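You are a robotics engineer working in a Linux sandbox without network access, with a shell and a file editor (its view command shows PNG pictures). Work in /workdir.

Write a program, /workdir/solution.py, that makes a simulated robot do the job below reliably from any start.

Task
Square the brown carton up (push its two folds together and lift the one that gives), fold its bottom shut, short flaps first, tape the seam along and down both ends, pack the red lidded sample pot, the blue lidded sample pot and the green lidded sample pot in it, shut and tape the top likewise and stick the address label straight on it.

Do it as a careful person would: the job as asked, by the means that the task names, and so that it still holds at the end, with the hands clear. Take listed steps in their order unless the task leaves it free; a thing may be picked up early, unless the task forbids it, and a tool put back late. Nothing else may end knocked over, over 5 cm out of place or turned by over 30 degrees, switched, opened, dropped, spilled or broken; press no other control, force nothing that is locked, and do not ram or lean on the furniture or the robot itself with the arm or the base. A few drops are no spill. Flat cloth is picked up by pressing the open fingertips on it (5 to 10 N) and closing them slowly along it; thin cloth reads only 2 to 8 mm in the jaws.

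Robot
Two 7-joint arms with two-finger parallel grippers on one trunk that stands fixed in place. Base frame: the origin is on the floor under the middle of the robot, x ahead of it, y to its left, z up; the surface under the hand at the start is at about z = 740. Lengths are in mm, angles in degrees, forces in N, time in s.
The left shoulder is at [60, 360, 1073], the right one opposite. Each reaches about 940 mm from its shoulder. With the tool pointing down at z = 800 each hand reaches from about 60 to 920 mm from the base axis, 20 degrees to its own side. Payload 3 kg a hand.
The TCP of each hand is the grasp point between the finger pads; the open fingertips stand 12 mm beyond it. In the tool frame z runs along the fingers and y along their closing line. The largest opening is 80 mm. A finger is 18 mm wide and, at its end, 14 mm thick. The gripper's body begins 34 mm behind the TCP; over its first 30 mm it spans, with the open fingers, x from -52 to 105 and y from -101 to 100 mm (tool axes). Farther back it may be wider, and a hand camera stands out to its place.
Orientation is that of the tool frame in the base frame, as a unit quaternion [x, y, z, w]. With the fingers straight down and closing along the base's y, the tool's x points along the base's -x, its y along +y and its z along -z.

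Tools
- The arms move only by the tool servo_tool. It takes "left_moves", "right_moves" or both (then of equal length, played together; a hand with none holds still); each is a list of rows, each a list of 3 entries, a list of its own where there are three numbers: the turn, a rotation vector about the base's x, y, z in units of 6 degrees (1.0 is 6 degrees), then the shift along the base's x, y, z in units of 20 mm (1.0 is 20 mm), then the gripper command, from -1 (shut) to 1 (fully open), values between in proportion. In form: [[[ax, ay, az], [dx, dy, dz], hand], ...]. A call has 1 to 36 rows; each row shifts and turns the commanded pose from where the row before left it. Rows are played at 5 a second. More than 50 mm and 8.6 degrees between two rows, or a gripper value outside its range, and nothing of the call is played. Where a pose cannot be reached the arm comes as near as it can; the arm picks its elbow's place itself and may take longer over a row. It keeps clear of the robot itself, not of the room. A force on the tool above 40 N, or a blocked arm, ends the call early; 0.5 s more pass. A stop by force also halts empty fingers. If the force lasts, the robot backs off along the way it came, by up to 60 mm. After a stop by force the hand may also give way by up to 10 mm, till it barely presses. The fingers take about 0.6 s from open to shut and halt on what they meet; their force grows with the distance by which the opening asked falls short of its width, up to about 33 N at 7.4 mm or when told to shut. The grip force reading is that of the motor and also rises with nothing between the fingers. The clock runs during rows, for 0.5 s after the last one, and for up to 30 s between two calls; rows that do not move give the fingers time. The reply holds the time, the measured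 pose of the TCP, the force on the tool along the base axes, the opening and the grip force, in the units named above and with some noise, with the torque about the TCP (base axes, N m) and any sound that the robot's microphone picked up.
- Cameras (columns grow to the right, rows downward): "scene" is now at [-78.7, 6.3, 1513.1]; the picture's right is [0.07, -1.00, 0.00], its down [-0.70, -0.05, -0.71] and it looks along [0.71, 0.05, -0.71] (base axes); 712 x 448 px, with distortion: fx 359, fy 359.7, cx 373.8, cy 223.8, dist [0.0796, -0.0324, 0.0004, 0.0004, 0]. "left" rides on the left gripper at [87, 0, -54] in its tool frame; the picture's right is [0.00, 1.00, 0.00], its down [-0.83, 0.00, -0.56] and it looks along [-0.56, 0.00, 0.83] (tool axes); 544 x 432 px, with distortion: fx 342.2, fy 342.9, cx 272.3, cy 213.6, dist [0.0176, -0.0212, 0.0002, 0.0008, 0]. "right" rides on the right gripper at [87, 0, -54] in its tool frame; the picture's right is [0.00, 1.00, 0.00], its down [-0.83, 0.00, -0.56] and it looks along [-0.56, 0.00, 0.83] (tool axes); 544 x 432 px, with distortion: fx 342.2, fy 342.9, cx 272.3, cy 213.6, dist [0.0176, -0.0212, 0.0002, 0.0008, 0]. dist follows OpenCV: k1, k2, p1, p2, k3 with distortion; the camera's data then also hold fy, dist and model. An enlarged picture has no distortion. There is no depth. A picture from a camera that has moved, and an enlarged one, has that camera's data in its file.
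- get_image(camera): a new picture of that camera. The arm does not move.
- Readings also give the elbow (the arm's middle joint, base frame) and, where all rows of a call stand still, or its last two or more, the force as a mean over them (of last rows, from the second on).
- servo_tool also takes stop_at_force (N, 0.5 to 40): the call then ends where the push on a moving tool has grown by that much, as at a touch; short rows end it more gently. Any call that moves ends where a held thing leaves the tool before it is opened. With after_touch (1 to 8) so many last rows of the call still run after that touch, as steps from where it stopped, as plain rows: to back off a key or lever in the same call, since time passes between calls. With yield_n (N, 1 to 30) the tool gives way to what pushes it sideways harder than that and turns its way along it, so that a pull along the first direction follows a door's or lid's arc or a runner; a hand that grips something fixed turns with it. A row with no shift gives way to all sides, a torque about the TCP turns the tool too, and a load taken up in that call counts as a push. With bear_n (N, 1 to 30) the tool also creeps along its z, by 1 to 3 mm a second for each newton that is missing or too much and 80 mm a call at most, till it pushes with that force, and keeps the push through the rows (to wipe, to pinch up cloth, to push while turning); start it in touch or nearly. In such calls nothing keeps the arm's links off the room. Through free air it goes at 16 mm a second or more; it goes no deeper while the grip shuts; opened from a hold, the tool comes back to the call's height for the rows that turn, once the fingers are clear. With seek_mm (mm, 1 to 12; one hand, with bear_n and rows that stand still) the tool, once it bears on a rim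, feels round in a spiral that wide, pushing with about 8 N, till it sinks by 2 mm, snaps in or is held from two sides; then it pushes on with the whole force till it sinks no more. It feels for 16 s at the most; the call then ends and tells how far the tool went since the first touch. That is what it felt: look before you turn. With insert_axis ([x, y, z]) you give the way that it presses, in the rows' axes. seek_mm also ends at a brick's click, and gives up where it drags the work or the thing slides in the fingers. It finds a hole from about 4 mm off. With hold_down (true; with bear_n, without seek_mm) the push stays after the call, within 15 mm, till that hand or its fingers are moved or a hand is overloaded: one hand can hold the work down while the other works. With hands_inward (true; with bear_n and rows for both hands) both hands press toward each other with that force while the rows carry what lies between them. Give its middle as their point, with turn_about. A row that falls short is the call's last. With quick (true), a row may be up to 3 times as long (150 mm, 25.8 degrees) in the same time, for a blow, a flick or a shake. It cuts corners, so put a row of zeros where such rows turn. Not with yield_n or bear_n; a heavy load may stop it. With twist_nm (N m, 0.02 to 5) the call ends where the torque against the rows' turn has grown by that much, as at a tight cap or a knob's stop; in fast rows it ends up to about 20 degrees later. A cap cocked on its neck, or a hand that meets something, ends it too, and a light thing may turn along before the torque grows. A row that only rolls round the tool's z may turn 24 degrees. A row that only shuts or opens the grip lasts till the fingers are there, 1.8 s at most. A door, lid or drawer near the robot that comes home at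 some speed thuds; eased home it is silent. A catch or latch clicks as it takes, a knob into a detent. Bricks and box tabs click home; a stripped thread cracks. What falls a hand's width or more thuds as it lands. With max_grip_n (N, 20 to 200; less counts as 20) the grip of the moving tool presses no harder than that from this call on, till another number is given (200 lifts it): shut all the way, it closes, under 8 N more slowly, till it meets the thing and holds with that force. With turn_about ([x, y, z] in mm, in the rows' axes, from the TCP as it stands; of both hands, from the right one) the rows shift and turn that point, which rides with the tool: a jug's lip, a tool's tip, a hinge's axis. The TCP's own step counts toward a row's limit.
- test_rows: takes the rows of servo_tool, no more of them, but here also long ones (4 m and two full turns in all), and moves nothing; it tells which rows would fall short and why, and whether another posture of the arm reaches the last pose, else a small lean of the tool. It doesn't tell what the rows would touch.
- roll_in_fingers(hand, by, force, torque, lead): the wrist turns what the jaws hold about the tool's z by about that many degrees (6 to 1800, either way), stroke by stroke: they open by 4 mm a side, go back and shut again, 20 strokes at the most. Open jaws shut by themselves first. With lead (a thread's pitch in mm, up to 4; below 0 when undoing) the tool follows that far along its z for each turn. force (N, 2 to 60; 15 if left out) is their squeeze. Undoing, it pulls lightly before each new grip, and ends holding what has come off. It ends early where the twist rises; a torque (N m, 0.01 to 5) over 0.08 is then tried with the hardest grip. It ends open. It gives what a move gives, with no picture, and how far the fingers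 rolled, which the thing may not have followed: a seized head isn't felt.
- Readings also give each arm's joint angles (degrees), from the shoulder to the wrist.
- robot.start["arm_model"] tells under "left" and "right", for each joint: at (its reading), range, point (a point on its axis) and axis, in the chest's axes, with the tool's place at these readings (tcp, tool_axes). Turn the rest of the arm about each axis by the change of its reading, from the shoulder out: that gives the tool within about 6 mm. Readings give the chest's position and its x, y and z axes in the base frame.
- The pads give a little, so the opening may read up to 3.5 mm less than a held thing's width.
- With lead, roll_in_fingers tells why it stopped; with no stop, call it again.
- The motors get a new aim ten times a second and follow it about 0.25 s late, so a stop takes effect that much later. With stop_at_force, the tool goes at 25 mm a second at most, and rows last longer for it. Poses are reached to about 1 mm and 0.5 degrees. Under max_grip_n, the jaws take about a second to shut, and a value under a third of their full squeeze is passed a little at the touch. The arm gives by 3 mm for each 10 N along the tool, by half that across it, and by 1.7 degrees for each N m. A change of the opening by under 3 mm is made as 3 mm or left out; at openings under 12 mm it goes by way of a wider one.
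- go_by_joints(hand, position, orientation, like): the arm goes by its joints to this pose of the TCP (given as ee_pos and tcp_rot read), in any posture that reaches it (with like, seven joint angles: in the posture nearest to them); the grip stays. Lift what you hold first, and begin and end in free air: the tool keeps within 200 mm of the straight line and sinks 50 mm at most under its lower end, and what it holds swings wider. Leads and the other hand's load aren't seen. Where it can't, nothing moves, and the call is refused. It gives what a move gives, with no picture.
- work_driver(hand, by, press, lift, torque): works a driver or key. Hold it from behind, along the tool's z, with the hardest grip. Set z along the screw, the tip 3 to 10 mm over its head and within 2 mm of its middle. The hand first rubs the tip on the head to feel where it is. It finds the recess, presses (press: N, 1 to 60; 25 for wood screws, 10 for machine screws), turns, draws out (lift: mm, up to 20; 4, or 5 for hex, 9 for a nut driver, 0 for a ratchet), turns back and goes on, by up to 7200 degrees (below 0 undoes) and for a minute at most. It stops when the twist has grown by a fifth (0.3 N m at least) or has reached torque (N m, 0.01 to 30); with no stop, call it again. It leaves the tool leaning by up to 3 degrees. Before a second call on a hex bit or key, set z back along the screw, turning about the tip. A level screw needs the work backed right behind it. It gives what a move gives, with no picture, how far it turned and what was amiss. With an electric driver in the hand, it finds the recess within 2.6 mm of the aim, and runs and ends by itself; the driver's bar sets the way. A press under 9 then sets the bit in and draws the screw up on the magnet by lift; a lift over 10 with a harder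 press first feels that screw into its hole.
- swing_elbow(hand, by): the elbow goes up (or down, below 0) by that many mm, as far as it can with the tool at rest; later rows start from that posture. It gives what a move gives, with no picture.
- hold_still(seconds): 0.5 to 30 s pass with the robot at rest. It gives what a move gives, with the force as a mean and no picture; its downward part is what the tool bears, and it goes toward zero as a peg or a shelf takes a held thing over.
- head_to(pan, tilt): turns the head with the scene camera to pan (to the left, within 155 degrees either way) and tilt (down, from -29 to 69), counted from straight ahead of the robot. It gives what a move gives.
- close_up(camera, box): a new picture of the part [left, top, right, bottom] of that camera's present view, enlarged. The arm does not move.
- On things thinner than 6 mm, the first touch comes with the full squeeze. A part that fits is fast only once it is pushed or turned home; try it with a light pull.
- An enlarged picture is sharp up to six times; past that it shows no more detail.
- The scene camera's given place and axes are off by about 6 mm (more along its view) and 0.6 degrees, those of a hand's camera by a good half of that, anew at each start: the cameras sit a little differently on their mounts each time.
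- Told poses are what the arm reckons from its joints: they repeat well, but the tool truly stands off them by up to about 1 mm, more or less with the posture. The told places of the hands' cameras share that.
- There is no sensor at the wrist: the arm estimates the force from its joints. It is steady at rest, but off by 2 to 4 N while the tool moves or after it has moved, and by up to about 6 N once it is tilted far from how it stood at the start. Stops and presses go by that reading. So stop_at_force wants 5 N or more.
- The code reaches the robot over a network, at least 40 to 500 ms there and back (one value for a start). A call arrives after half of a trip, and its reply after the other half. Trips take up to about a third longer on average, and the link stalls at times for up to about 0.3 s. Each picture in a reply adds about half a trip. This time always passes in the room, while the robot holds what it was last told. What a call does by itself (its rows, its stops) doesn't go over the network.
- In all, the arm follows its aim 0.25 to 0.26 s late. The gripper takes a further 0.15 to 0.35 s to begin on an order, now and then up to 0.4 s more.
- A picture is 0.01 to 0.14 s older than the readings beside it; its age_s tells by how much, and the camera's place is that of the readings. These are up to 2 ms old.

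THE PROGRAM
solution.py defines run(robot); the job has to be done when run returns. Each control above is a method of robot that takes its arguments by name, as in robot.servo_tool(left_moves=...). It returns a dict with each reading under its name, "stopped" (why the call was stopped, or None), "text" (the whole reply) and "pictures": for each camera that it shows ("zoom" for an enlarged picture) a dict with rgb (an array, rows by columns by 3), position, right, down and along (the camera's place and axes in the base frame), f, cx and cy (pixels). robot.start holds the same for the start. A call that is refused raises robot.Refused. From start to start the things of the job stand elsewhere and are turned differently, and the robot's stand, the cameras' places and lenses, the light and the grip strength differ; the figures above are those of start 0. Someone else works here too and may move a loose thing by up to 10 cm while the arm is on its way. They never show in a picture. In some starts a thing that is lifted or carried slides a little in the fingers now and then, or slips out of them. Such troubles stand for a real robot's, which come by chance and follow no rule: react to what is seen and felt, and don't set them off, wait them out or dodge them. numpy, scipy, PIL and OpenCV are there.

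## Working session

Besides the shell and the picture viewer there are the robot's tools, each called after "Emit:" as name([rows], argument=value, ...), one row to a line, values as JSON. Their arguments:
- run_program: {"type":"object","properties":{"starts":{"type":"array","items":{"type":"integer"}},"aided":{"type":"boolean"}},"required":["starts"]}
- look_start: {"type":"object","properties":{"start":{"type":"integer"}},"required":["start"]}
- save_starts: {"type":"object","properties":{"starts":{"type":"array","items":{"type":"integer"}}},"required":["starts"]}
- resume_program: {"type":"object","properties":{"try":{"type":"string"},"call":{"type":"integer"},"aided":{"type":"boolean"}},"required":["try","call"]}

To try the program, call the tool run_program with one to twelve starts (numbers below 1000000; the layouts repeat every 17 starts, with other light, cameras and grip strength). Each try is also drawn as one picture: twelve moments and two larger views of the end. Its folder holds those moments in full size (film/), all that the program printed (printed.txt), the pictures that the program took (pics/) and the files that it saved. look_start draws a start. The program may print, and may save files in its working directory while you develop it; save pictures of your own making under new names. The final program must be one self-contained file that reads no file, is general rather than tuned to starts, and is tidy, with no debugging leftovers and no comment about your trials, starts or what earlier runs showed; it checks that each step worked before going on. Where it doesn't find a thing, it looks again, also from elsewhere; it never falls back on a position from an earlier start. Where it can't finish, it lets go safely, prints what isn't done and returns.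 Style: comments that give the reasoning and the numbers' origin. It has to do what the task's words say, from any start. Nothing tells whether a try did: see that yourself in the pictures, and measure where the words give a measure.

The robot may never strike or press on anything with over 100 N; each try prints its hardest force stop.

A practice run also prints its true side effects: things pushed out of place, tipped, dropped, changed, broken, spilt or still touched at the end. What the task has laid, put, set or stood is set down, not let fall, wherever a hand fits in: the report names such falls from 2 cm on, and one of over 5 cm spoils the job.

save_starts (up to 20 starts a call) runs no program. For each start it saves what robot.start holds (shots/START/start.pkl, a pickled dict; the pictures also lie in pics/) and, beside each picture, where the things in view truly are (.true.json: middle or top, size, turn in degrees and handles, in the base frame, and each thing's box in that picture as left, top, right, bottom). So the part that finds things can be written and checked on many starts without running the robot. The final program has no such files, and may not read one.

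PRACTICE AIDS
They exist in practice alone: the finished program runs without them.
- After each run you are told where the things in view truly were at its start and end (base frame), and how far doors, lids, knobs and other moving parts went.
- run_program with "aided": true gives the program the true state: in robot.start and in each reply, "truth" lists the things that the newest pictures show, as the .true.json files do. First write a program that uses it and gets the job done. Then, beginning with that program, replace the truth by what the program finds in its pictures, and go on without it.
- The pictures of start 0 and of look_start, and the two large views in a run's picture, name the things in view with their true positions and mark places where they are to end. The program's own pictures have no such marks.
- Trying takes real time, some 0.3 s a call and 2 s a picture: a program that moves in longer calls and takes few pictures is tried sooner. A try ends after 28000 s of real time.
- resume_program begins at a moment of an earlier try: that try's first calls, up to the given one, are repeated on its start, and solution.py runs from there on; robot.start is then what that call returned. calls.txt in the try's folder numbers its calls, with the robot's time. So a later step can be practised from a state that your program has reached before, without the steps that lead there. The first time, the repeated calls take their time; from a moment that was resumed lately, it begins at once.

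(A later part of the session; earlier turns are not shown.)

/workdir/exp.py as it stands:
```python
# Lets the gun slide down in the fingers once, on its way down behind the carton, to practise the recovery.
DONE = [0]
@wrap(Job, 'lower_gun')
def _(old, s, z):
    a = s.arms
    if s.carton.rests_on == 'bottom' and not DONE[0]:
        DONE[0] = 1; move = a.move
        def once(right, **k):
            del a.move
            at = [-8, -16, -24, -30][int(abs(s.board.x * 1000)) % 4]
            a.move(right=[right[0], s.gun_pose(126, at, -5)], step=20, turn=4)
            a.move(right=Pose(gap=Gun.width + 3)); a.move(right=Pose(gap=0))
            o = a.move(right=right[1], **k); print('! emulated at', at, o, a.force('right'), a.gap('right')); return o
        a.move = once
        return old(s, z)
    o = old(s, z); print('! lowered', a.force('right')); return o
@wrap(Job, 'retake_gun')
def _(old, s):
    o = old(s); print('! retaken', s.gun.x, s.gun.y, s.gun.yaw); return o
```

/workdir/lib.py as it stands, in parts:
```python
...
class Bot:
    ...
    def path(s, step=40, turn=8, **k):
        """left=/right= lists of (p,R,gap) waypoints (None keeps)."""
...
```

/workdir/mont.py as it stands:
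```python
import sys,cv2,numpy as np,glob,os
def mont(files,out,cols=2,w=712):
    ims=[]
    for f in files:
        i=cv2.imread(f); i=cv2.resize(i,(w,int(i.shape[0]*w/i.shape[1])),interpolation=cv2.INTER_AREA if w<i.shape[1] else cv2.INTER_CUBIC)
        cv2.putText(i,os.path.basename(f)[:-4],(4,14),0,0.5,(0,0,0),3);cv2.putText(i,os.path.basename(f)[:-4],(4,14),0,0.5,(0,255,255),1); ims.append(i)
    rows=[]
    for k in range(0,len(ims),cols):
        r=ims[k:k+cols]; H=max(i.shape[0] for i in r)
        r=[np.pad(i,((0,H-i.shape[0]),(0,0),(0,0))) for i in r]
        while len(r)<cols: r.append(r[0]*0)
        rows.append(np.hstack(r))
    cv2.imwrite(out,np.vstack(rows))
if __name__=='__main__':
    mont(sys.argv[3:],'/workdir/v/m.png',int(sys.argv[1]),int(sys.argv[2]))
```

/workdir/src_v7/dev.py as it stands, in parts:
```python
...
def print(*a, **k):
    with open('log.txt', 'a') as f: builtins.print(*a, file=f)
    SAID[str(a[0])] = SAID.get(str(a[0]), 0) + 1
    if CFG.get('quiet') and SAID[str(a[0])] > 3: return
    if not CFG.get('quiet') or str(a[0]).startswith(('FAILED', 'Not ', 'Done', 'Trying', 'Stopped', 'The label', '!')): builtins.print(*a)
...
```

```bash
cd /workdir && cp solution_v7.py solution.py && for s in 138 129 131; do echo == $s; grep -n -A14 "emulated" runs/156_start$s/log.txt | cut -c1-220; done; sed -n 308,322p runs/156_start138/calls.txt | cut -c1-260
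```

```text
== 138
96:! emulated at -8 True [ 1.5 -2.1 -3.4] 21.9
97-   heard 317 ('retake_gun', 1584)  snap
98-!   slid gun aside [-50.4  -0.   -1.3] y -0 21.9 FL [-1.5  0.3  7.4] [606.0, -63.0, 797.0]
99-   in hand held [-48.2 1.5 -0.4] q 0.51
100-    roller moved 0.3
101-! retaken -48.17103434726896 1.519773391044775 -0.35828961653070873
102-Trying again: the tape gun does not hang free behind the carton.
103-   look attempt bottom [609.3 10.2 -6.1 92.5 90. 90. 40.9 38.7] err [ 0.3 0.1 -0.3 -0.1 1.6 1.6 0.4 -1.3] q 0.51
104-   look hold_seam bottom [610. 10.5 -6.2 93.3 90. 90. 40.5 90. ] err [ 0.8 0.7 -0.3 0.5 0. 0. -0.2 -0.3] q 0.56
105-   look hold_seam bottom [609.2 10.4 -5.9 93.1 90. 90. 90. 90. ] err [ 0.2 0.9 0. 0.4 0. 0. -0.3 -0.3] q 0.59
106-   joints right [-29.5, -9.4, 31.6, 126.4, 5.8, 61.9, -1.3] -> [0.6, -8.4, 2.7, 126.8, 0.6, 61.5, 3.1] off [-0.8 -0.2  0.5] 1.8s 
107-   find approach tape gun [ 599.3 -356. -4.3] err [-0.7 -0. -0.3] q 0.82 best 0.74
108-   still tape gun [ 601.4 -356.4 -4. ] err [ 1.4 -0.4 -0. ] q 0.76 d 2.1
109-!   slid gun lifted [-0.6 -0.5  5.2] y 0 21.9 FL [-1.1 -2.  22.3] [605.0, -62.0, 797.0]
110-    gun aside [-1.8  0.2  4.8] y -1 21.9 FL [-0.4 -2.3 21.7] [605.0, -62.0, 797.0]
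== 129
100:! emulated at -24 False [ 6.2 -5.3 33.2] 22.2
101-   heard 325 ('retake_gun', 1584)  snap
102-!   slid gun aside [-62.7  -0.8  -0.4] y -0 21.8 FL [-3.9  0.5 16.8] [600.0, -59.0, 797.0]
103-   in hand held [-63.7 0.8 -0.5] q 0.52
104-    roller moved 1.7
105-! retaken -63.67068705961168 0.7839110762808373 -0.45671884161300746
106-Trying again: the tape gun does not hang free behind the carton.
107-!  look attempt bottom [605. 14. -6.6 92.6 90. 90. 90. 40.3] err [ 0. 0.4 0. -0. 1.6 1.6 50. -0.5] <<< q 0.44
108-   look hold_seam bottom [605.4 12.6 -6.7 93. 90. 90. 39.9 90. ] err [ 0.4 -0.9 -0.2 0.5 0. 0. -0.4 -0.3] q 0.51
109-   look hold_seam bottom [605.3 13.1 -5.7 92.3 90. 90. 90. 90. ] err [ 0.8 0.3 0.5 -0.3 0. 0. -0.3 -0.3] q 0.56
110-   joints right [-29.1, -9.8, 30.9, 126.9, 6.1, 61.6, -1.4] -> [1.0, -8.4, 2.3, 126.9, 0.6, 61.3, 2.9] off [-0.4 -0.1  0.3] 1.9s 
111-   find approach tape gun [ 614.1 -351.1 -3. ] err [ 0.1 0.9 -0. ] q 0.82 best 0.71
112-   still tape gun [ 616.2 -351.4 -2.7] err [2.2 0.6 0.3] q 0.72 d 2.2
113-    gun lifted [ 0.6 -0.6 -0.4] y 1 21.8 FL [-2.3  0.7 21.7] [600.0, -59.0, 797.0]
114-    gun aside [ 1.8  0.2 -0.2] y -0 21.8 FL [-2.4  0.6 21.9] [600.0, -59.0, 797.0]
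== 131
93:! emulated at -30 False [ 0.4 -1.2 22.6] 21.9
94-!   slid gun aside [-6.2 -9.2 -0.7] y 1 21.9 FL [-2.8  1.6 17.1] [606.0, -79.0, 797.0]
95-   in hand held [-5.7 -7.5 -0.1] q 0.45
96-!   roller moved 7.9
97-! retaken -5.720766264405058 -7.495654101595691 -0.12541522954215556
98-Trying again: the tape gun does not hang free behind the carton.
99-   look attempt bottom [607.7 -5.5 -4.4 92.3 90. 90. 40.3 40.8] err [ 1. 0.3 -0.2 -0.3 1.6 1.6 0. 0.6] q 0.49
100-   look hold_seam bottom [607.5 -4.8 -4.5 93. 90. 90. 40.7 90. ] err [ 0.7 1.2 -0.5 0.6 0. 0. 0.1 -0.3] q 0.52
101-   look hold_seam bottom [606.9 -6.4 -3.7 92.5 90. 90. 90. 90. ] err [ 0.3 0.1 -0. 0.2 0. 0. -0.3 -0.3] q 0.63
102-   find approach tape gun [ 608.2 -370.4 1.3] err [ 0.2 -0.4 0.3] q 0.82 best 0.69
103-   still tape gun [ 610.7 -370.3 1.7] err [ 2.7 -0.3 0.7] q 0.80 d 2.5
104-    gun lifted [-1.6 -0.6  0.5] y 0 21.9 FL [-3.2  2.9 23.1] [605.0, -78.0, 797.0]
105-    gun aside [-1.8 -0.6  0.4] y 0 21.9 FL [-2.2  1.8 22.3] [605.0, -78.0, 797.0]
106-   in hand held [-1.7 -0.2 1. ] q 0.52
107-    roller moved 2.7
308 701.7 s servo_tool
309 702.6 s servo_tool
310 704.1 s servo_tool
311 706.4 s servo_tool
312 707.7 s servo_tool
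313 708.9 s servo_tool
314 710.2 s servo_tool
315 715.4 s servo_tool
316 716.7 s servo_tool
317 719.2 s servo_tool
318 721.5 s servo_tool
319 721.7 s get_image
320 722.0 s close_up
321 727.1 s servo_tool
322 732.3 s servo_tool
```

```bash
cd /workdir && python3 endpics.py 156_start138 156_start129 156_start131 156_start126; cat endpics.py
```

```text
import sys,glob,re,os
from mont import mont
def go(runs,out='v/m.png'):
    files=[]
    for r in runs:
        P=sorted(glob.glob(f'runs/{r}/pics/*.png'))
        num=lambda i:int(os.path.basename(P[i])[:3])
        trip=[i for i in range(2,len(P)) if 'zoom' in P[i] and 'right' in P[i-1] and 'left' in P[i-2]]
        pairs=[i for i in trip if i-3 in trip and num(i)-num(i-3)<=6 and num(i)>170]     # a look followed by a check
        bot,packed,top=pairs[0],pairs[1],pairs[2]
        files+=[P[bot],P[packed-1],P[top-1],P[trip[-1]],P[trip[-1]-2]]
    mont(files,out,5,330)
if __name__=='__main__': go(sys.argv[1:])
```

View /workdir/v/m.png

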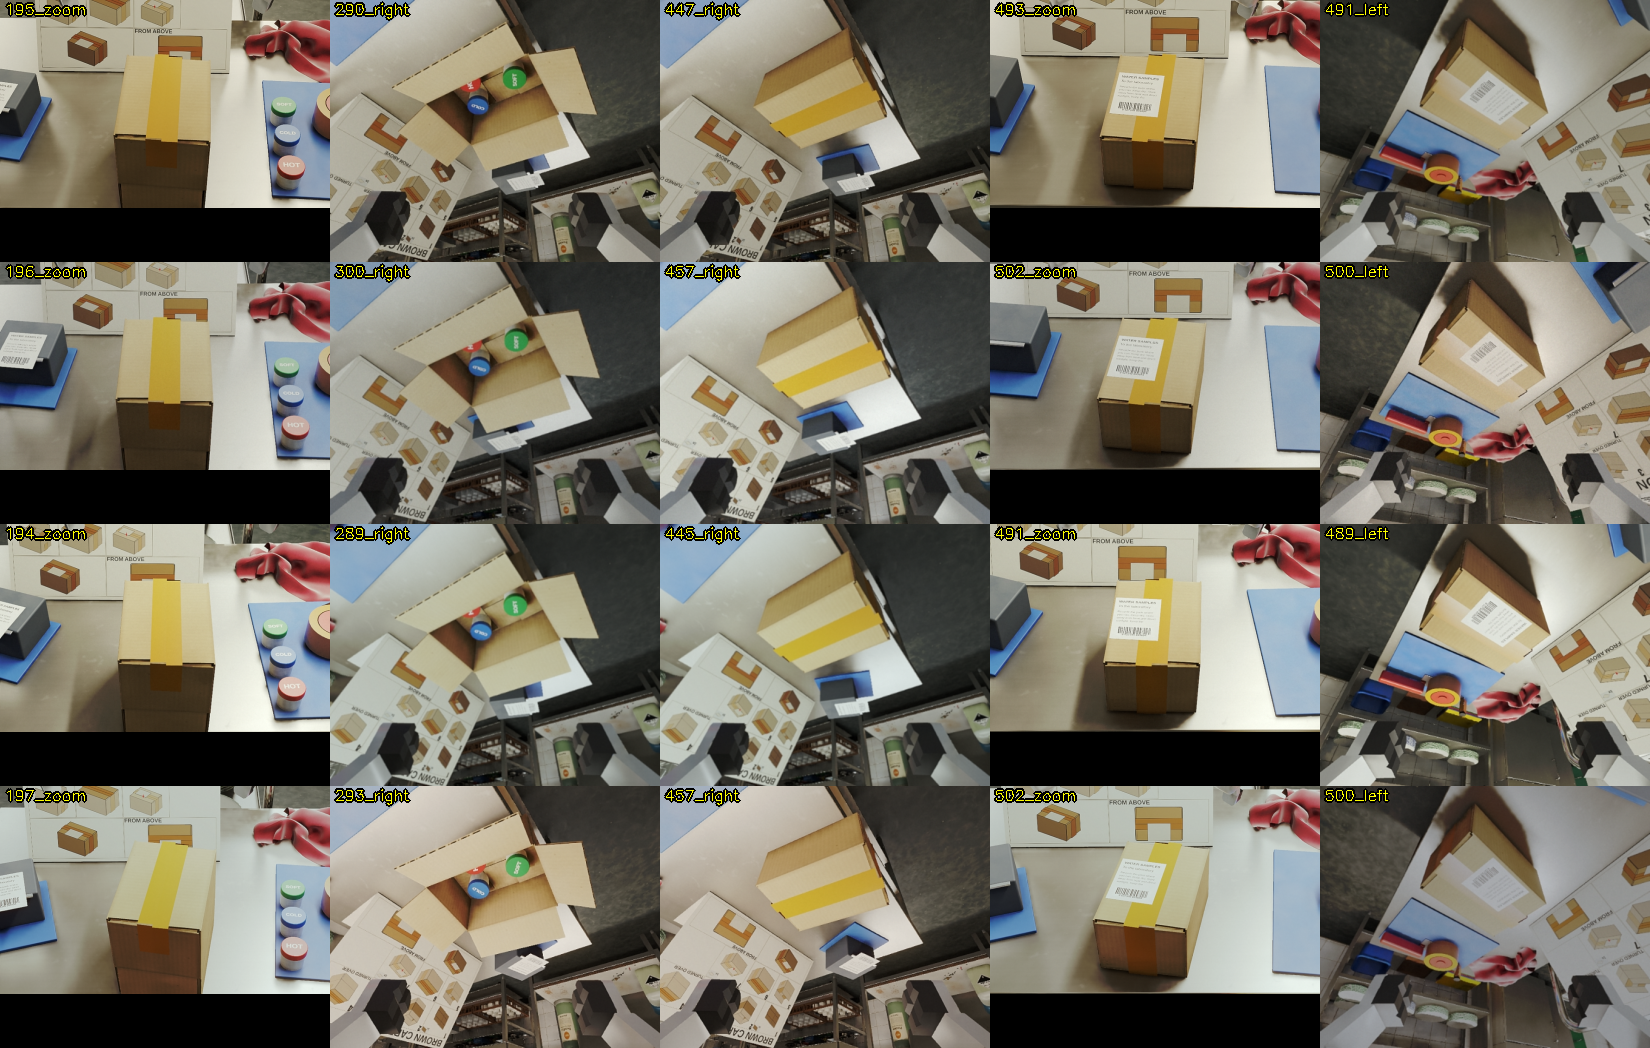

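```bash
cd /workdir && ls runs/156_start138/pics | sed -n '100,175p' | tr '\n' ' '; ls runs/156_start138/film; python3 - <<'E'
import glob,os
from mont import mont
F=[]
for s in (138,129):
    P=sorted(glob.glob(f'runs/156_start{s}/pics/*.png'))
    P=[p for p in P if 345<=int(os.path.basename(p)[:3])<=400]
    print(s,[os.path.basename(p) for p in P])
E
```

```text
190_left.png 191_right.json 191_right.png 192_zoom.json 192_zoom.png 193_left.json 193_left.png 194_right.json 194_right.png 195_zoom.json 195_zoom.png 204_left.json 204_left.png 205_right.json 205_right.png 206_zoom.json 206_zoom.png 215_left.json 215_left.png 216_right.json 216_right.png 217_zoom.json 217_zoom.png 232_left.json 232_left.png 233_right.json 233_right.png 234_zoom.json 234_zoom.png 238_right.json 238_right.png 241_right.json 241_right.png 245_zoom.json 245_zoom.png 247_right.json 247_right.png 254_right.json 254_right.png 256_right.json 256_right.png 261_zoom.json 261_zoom.png 263_right.json 263_right.png 270_right.json 270_right.png 272_right.json 272_right.png 277_zoom.json 277_zoom.png 279_right.json 279_right.png 286_left.json 286_left.png 287_right.json 287_right.png 288_zoom.json 288_zoom.png 289_left.json 289_left.png 290_right.json 290_right.png 291_zoom.json 291_zoom.png 303_left.json 303_left.png 304_right.json 304_right.png 305_zoom.json 305_zoom.png 314_right.json 314_right.png 315_zoom.json 315_zoom.png 317_right.json 00_0s.png
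01_43s.png
02_71s.png
03_113s.png
04_164s.png
05_238s.png
06_302s.png
07_436s.png
08_603s.png
09_810s.png
10_902s.png
11_1028s.png
138 ['348_right.png', '351_right.png', '352_zoom.png', '365_right.png', '366_zoom.png', '374_left.png', '375_right.png', '376_zoom.png', '384_left.png', '385_zoom.png', '387_left.png', '394_right.png', '395_zoom.png', '397_right.png']
129 ['345_zoom.png', '347_right.png', '351_right.png', '353_right.png', '357_right.png', '360_right.png', '361_zoom.png', '374_right.png', '375_zoom.png', '384_left.png', '385_right.png', '386_zoom.png', '393_left.png', '394_zoom.png', '396_left.png']
```

```bash
cd /workdir && python3 - <<'E'
from mont import mont
a='runs/156_start138/'; b='runs/156_start129/'
mont([a+'pics/366_zoom.png',a+'pics/374_left.png',a+'pics/375_right.png',b+'pics/375_zoom.png',b+'pics/384_left.png',b+'pics/385_right.png'],'v/m.png',3,520)
E
```

```text
(no output)
```

View /workdir/v/m.png

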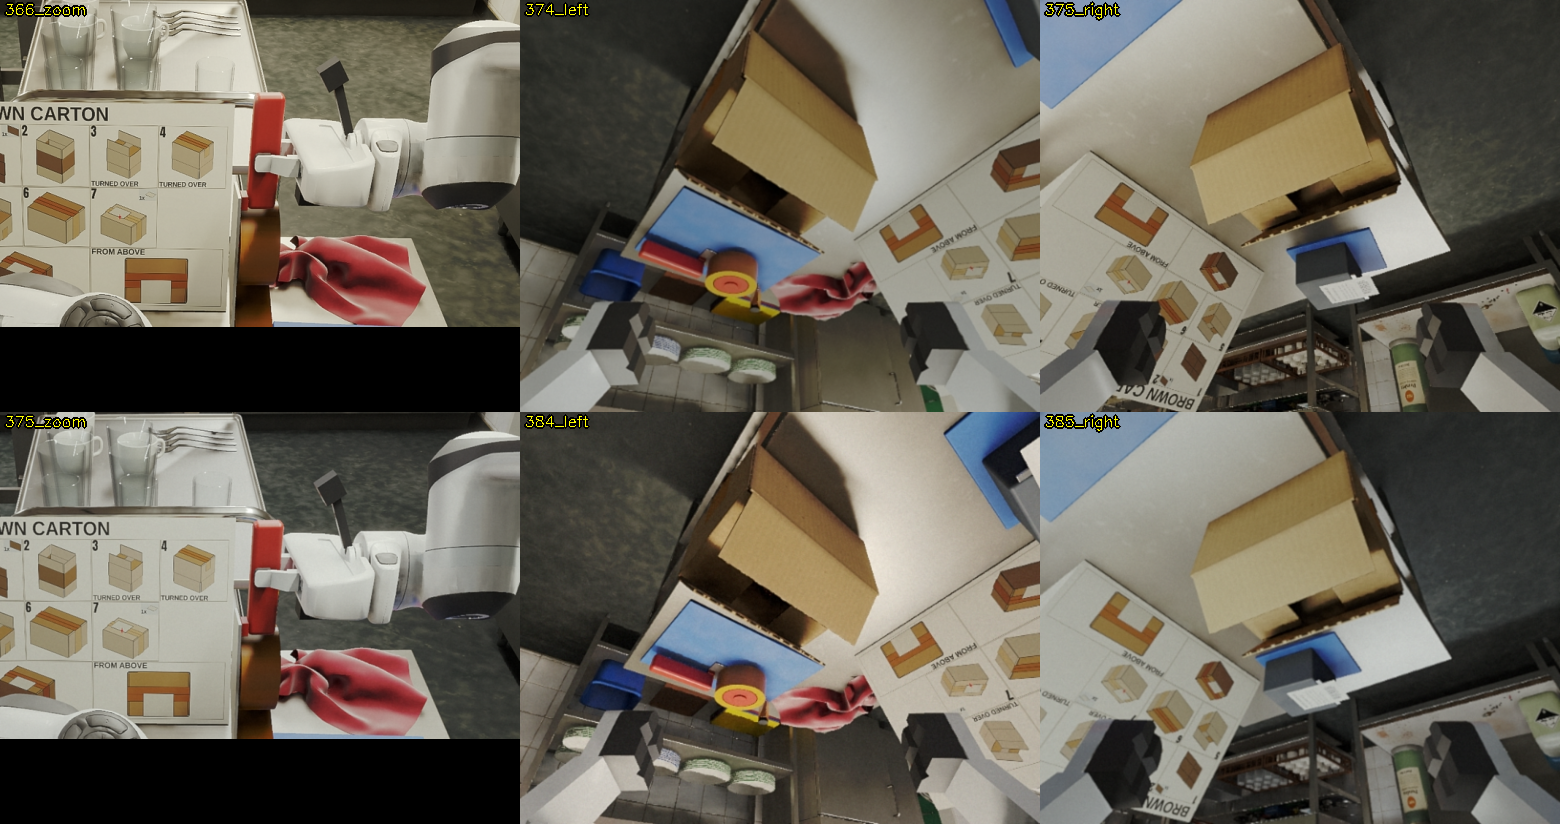

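```bash
cd /workdir && ./mk final && awk 'length>120' solution.py | wc -l && grep -n -i -E "open\(|pickle|trial|start [0-9]|debug|truth" solution.py; cp solution.py solution_v8.py; rm -rf src_v8; cp -r src src_v8; python3 -m pyflakes solution.py 2>&1 | head; wc -l solution.py
```

```text
0
python3.13: No module named pyflakes
1817 solution.py
```

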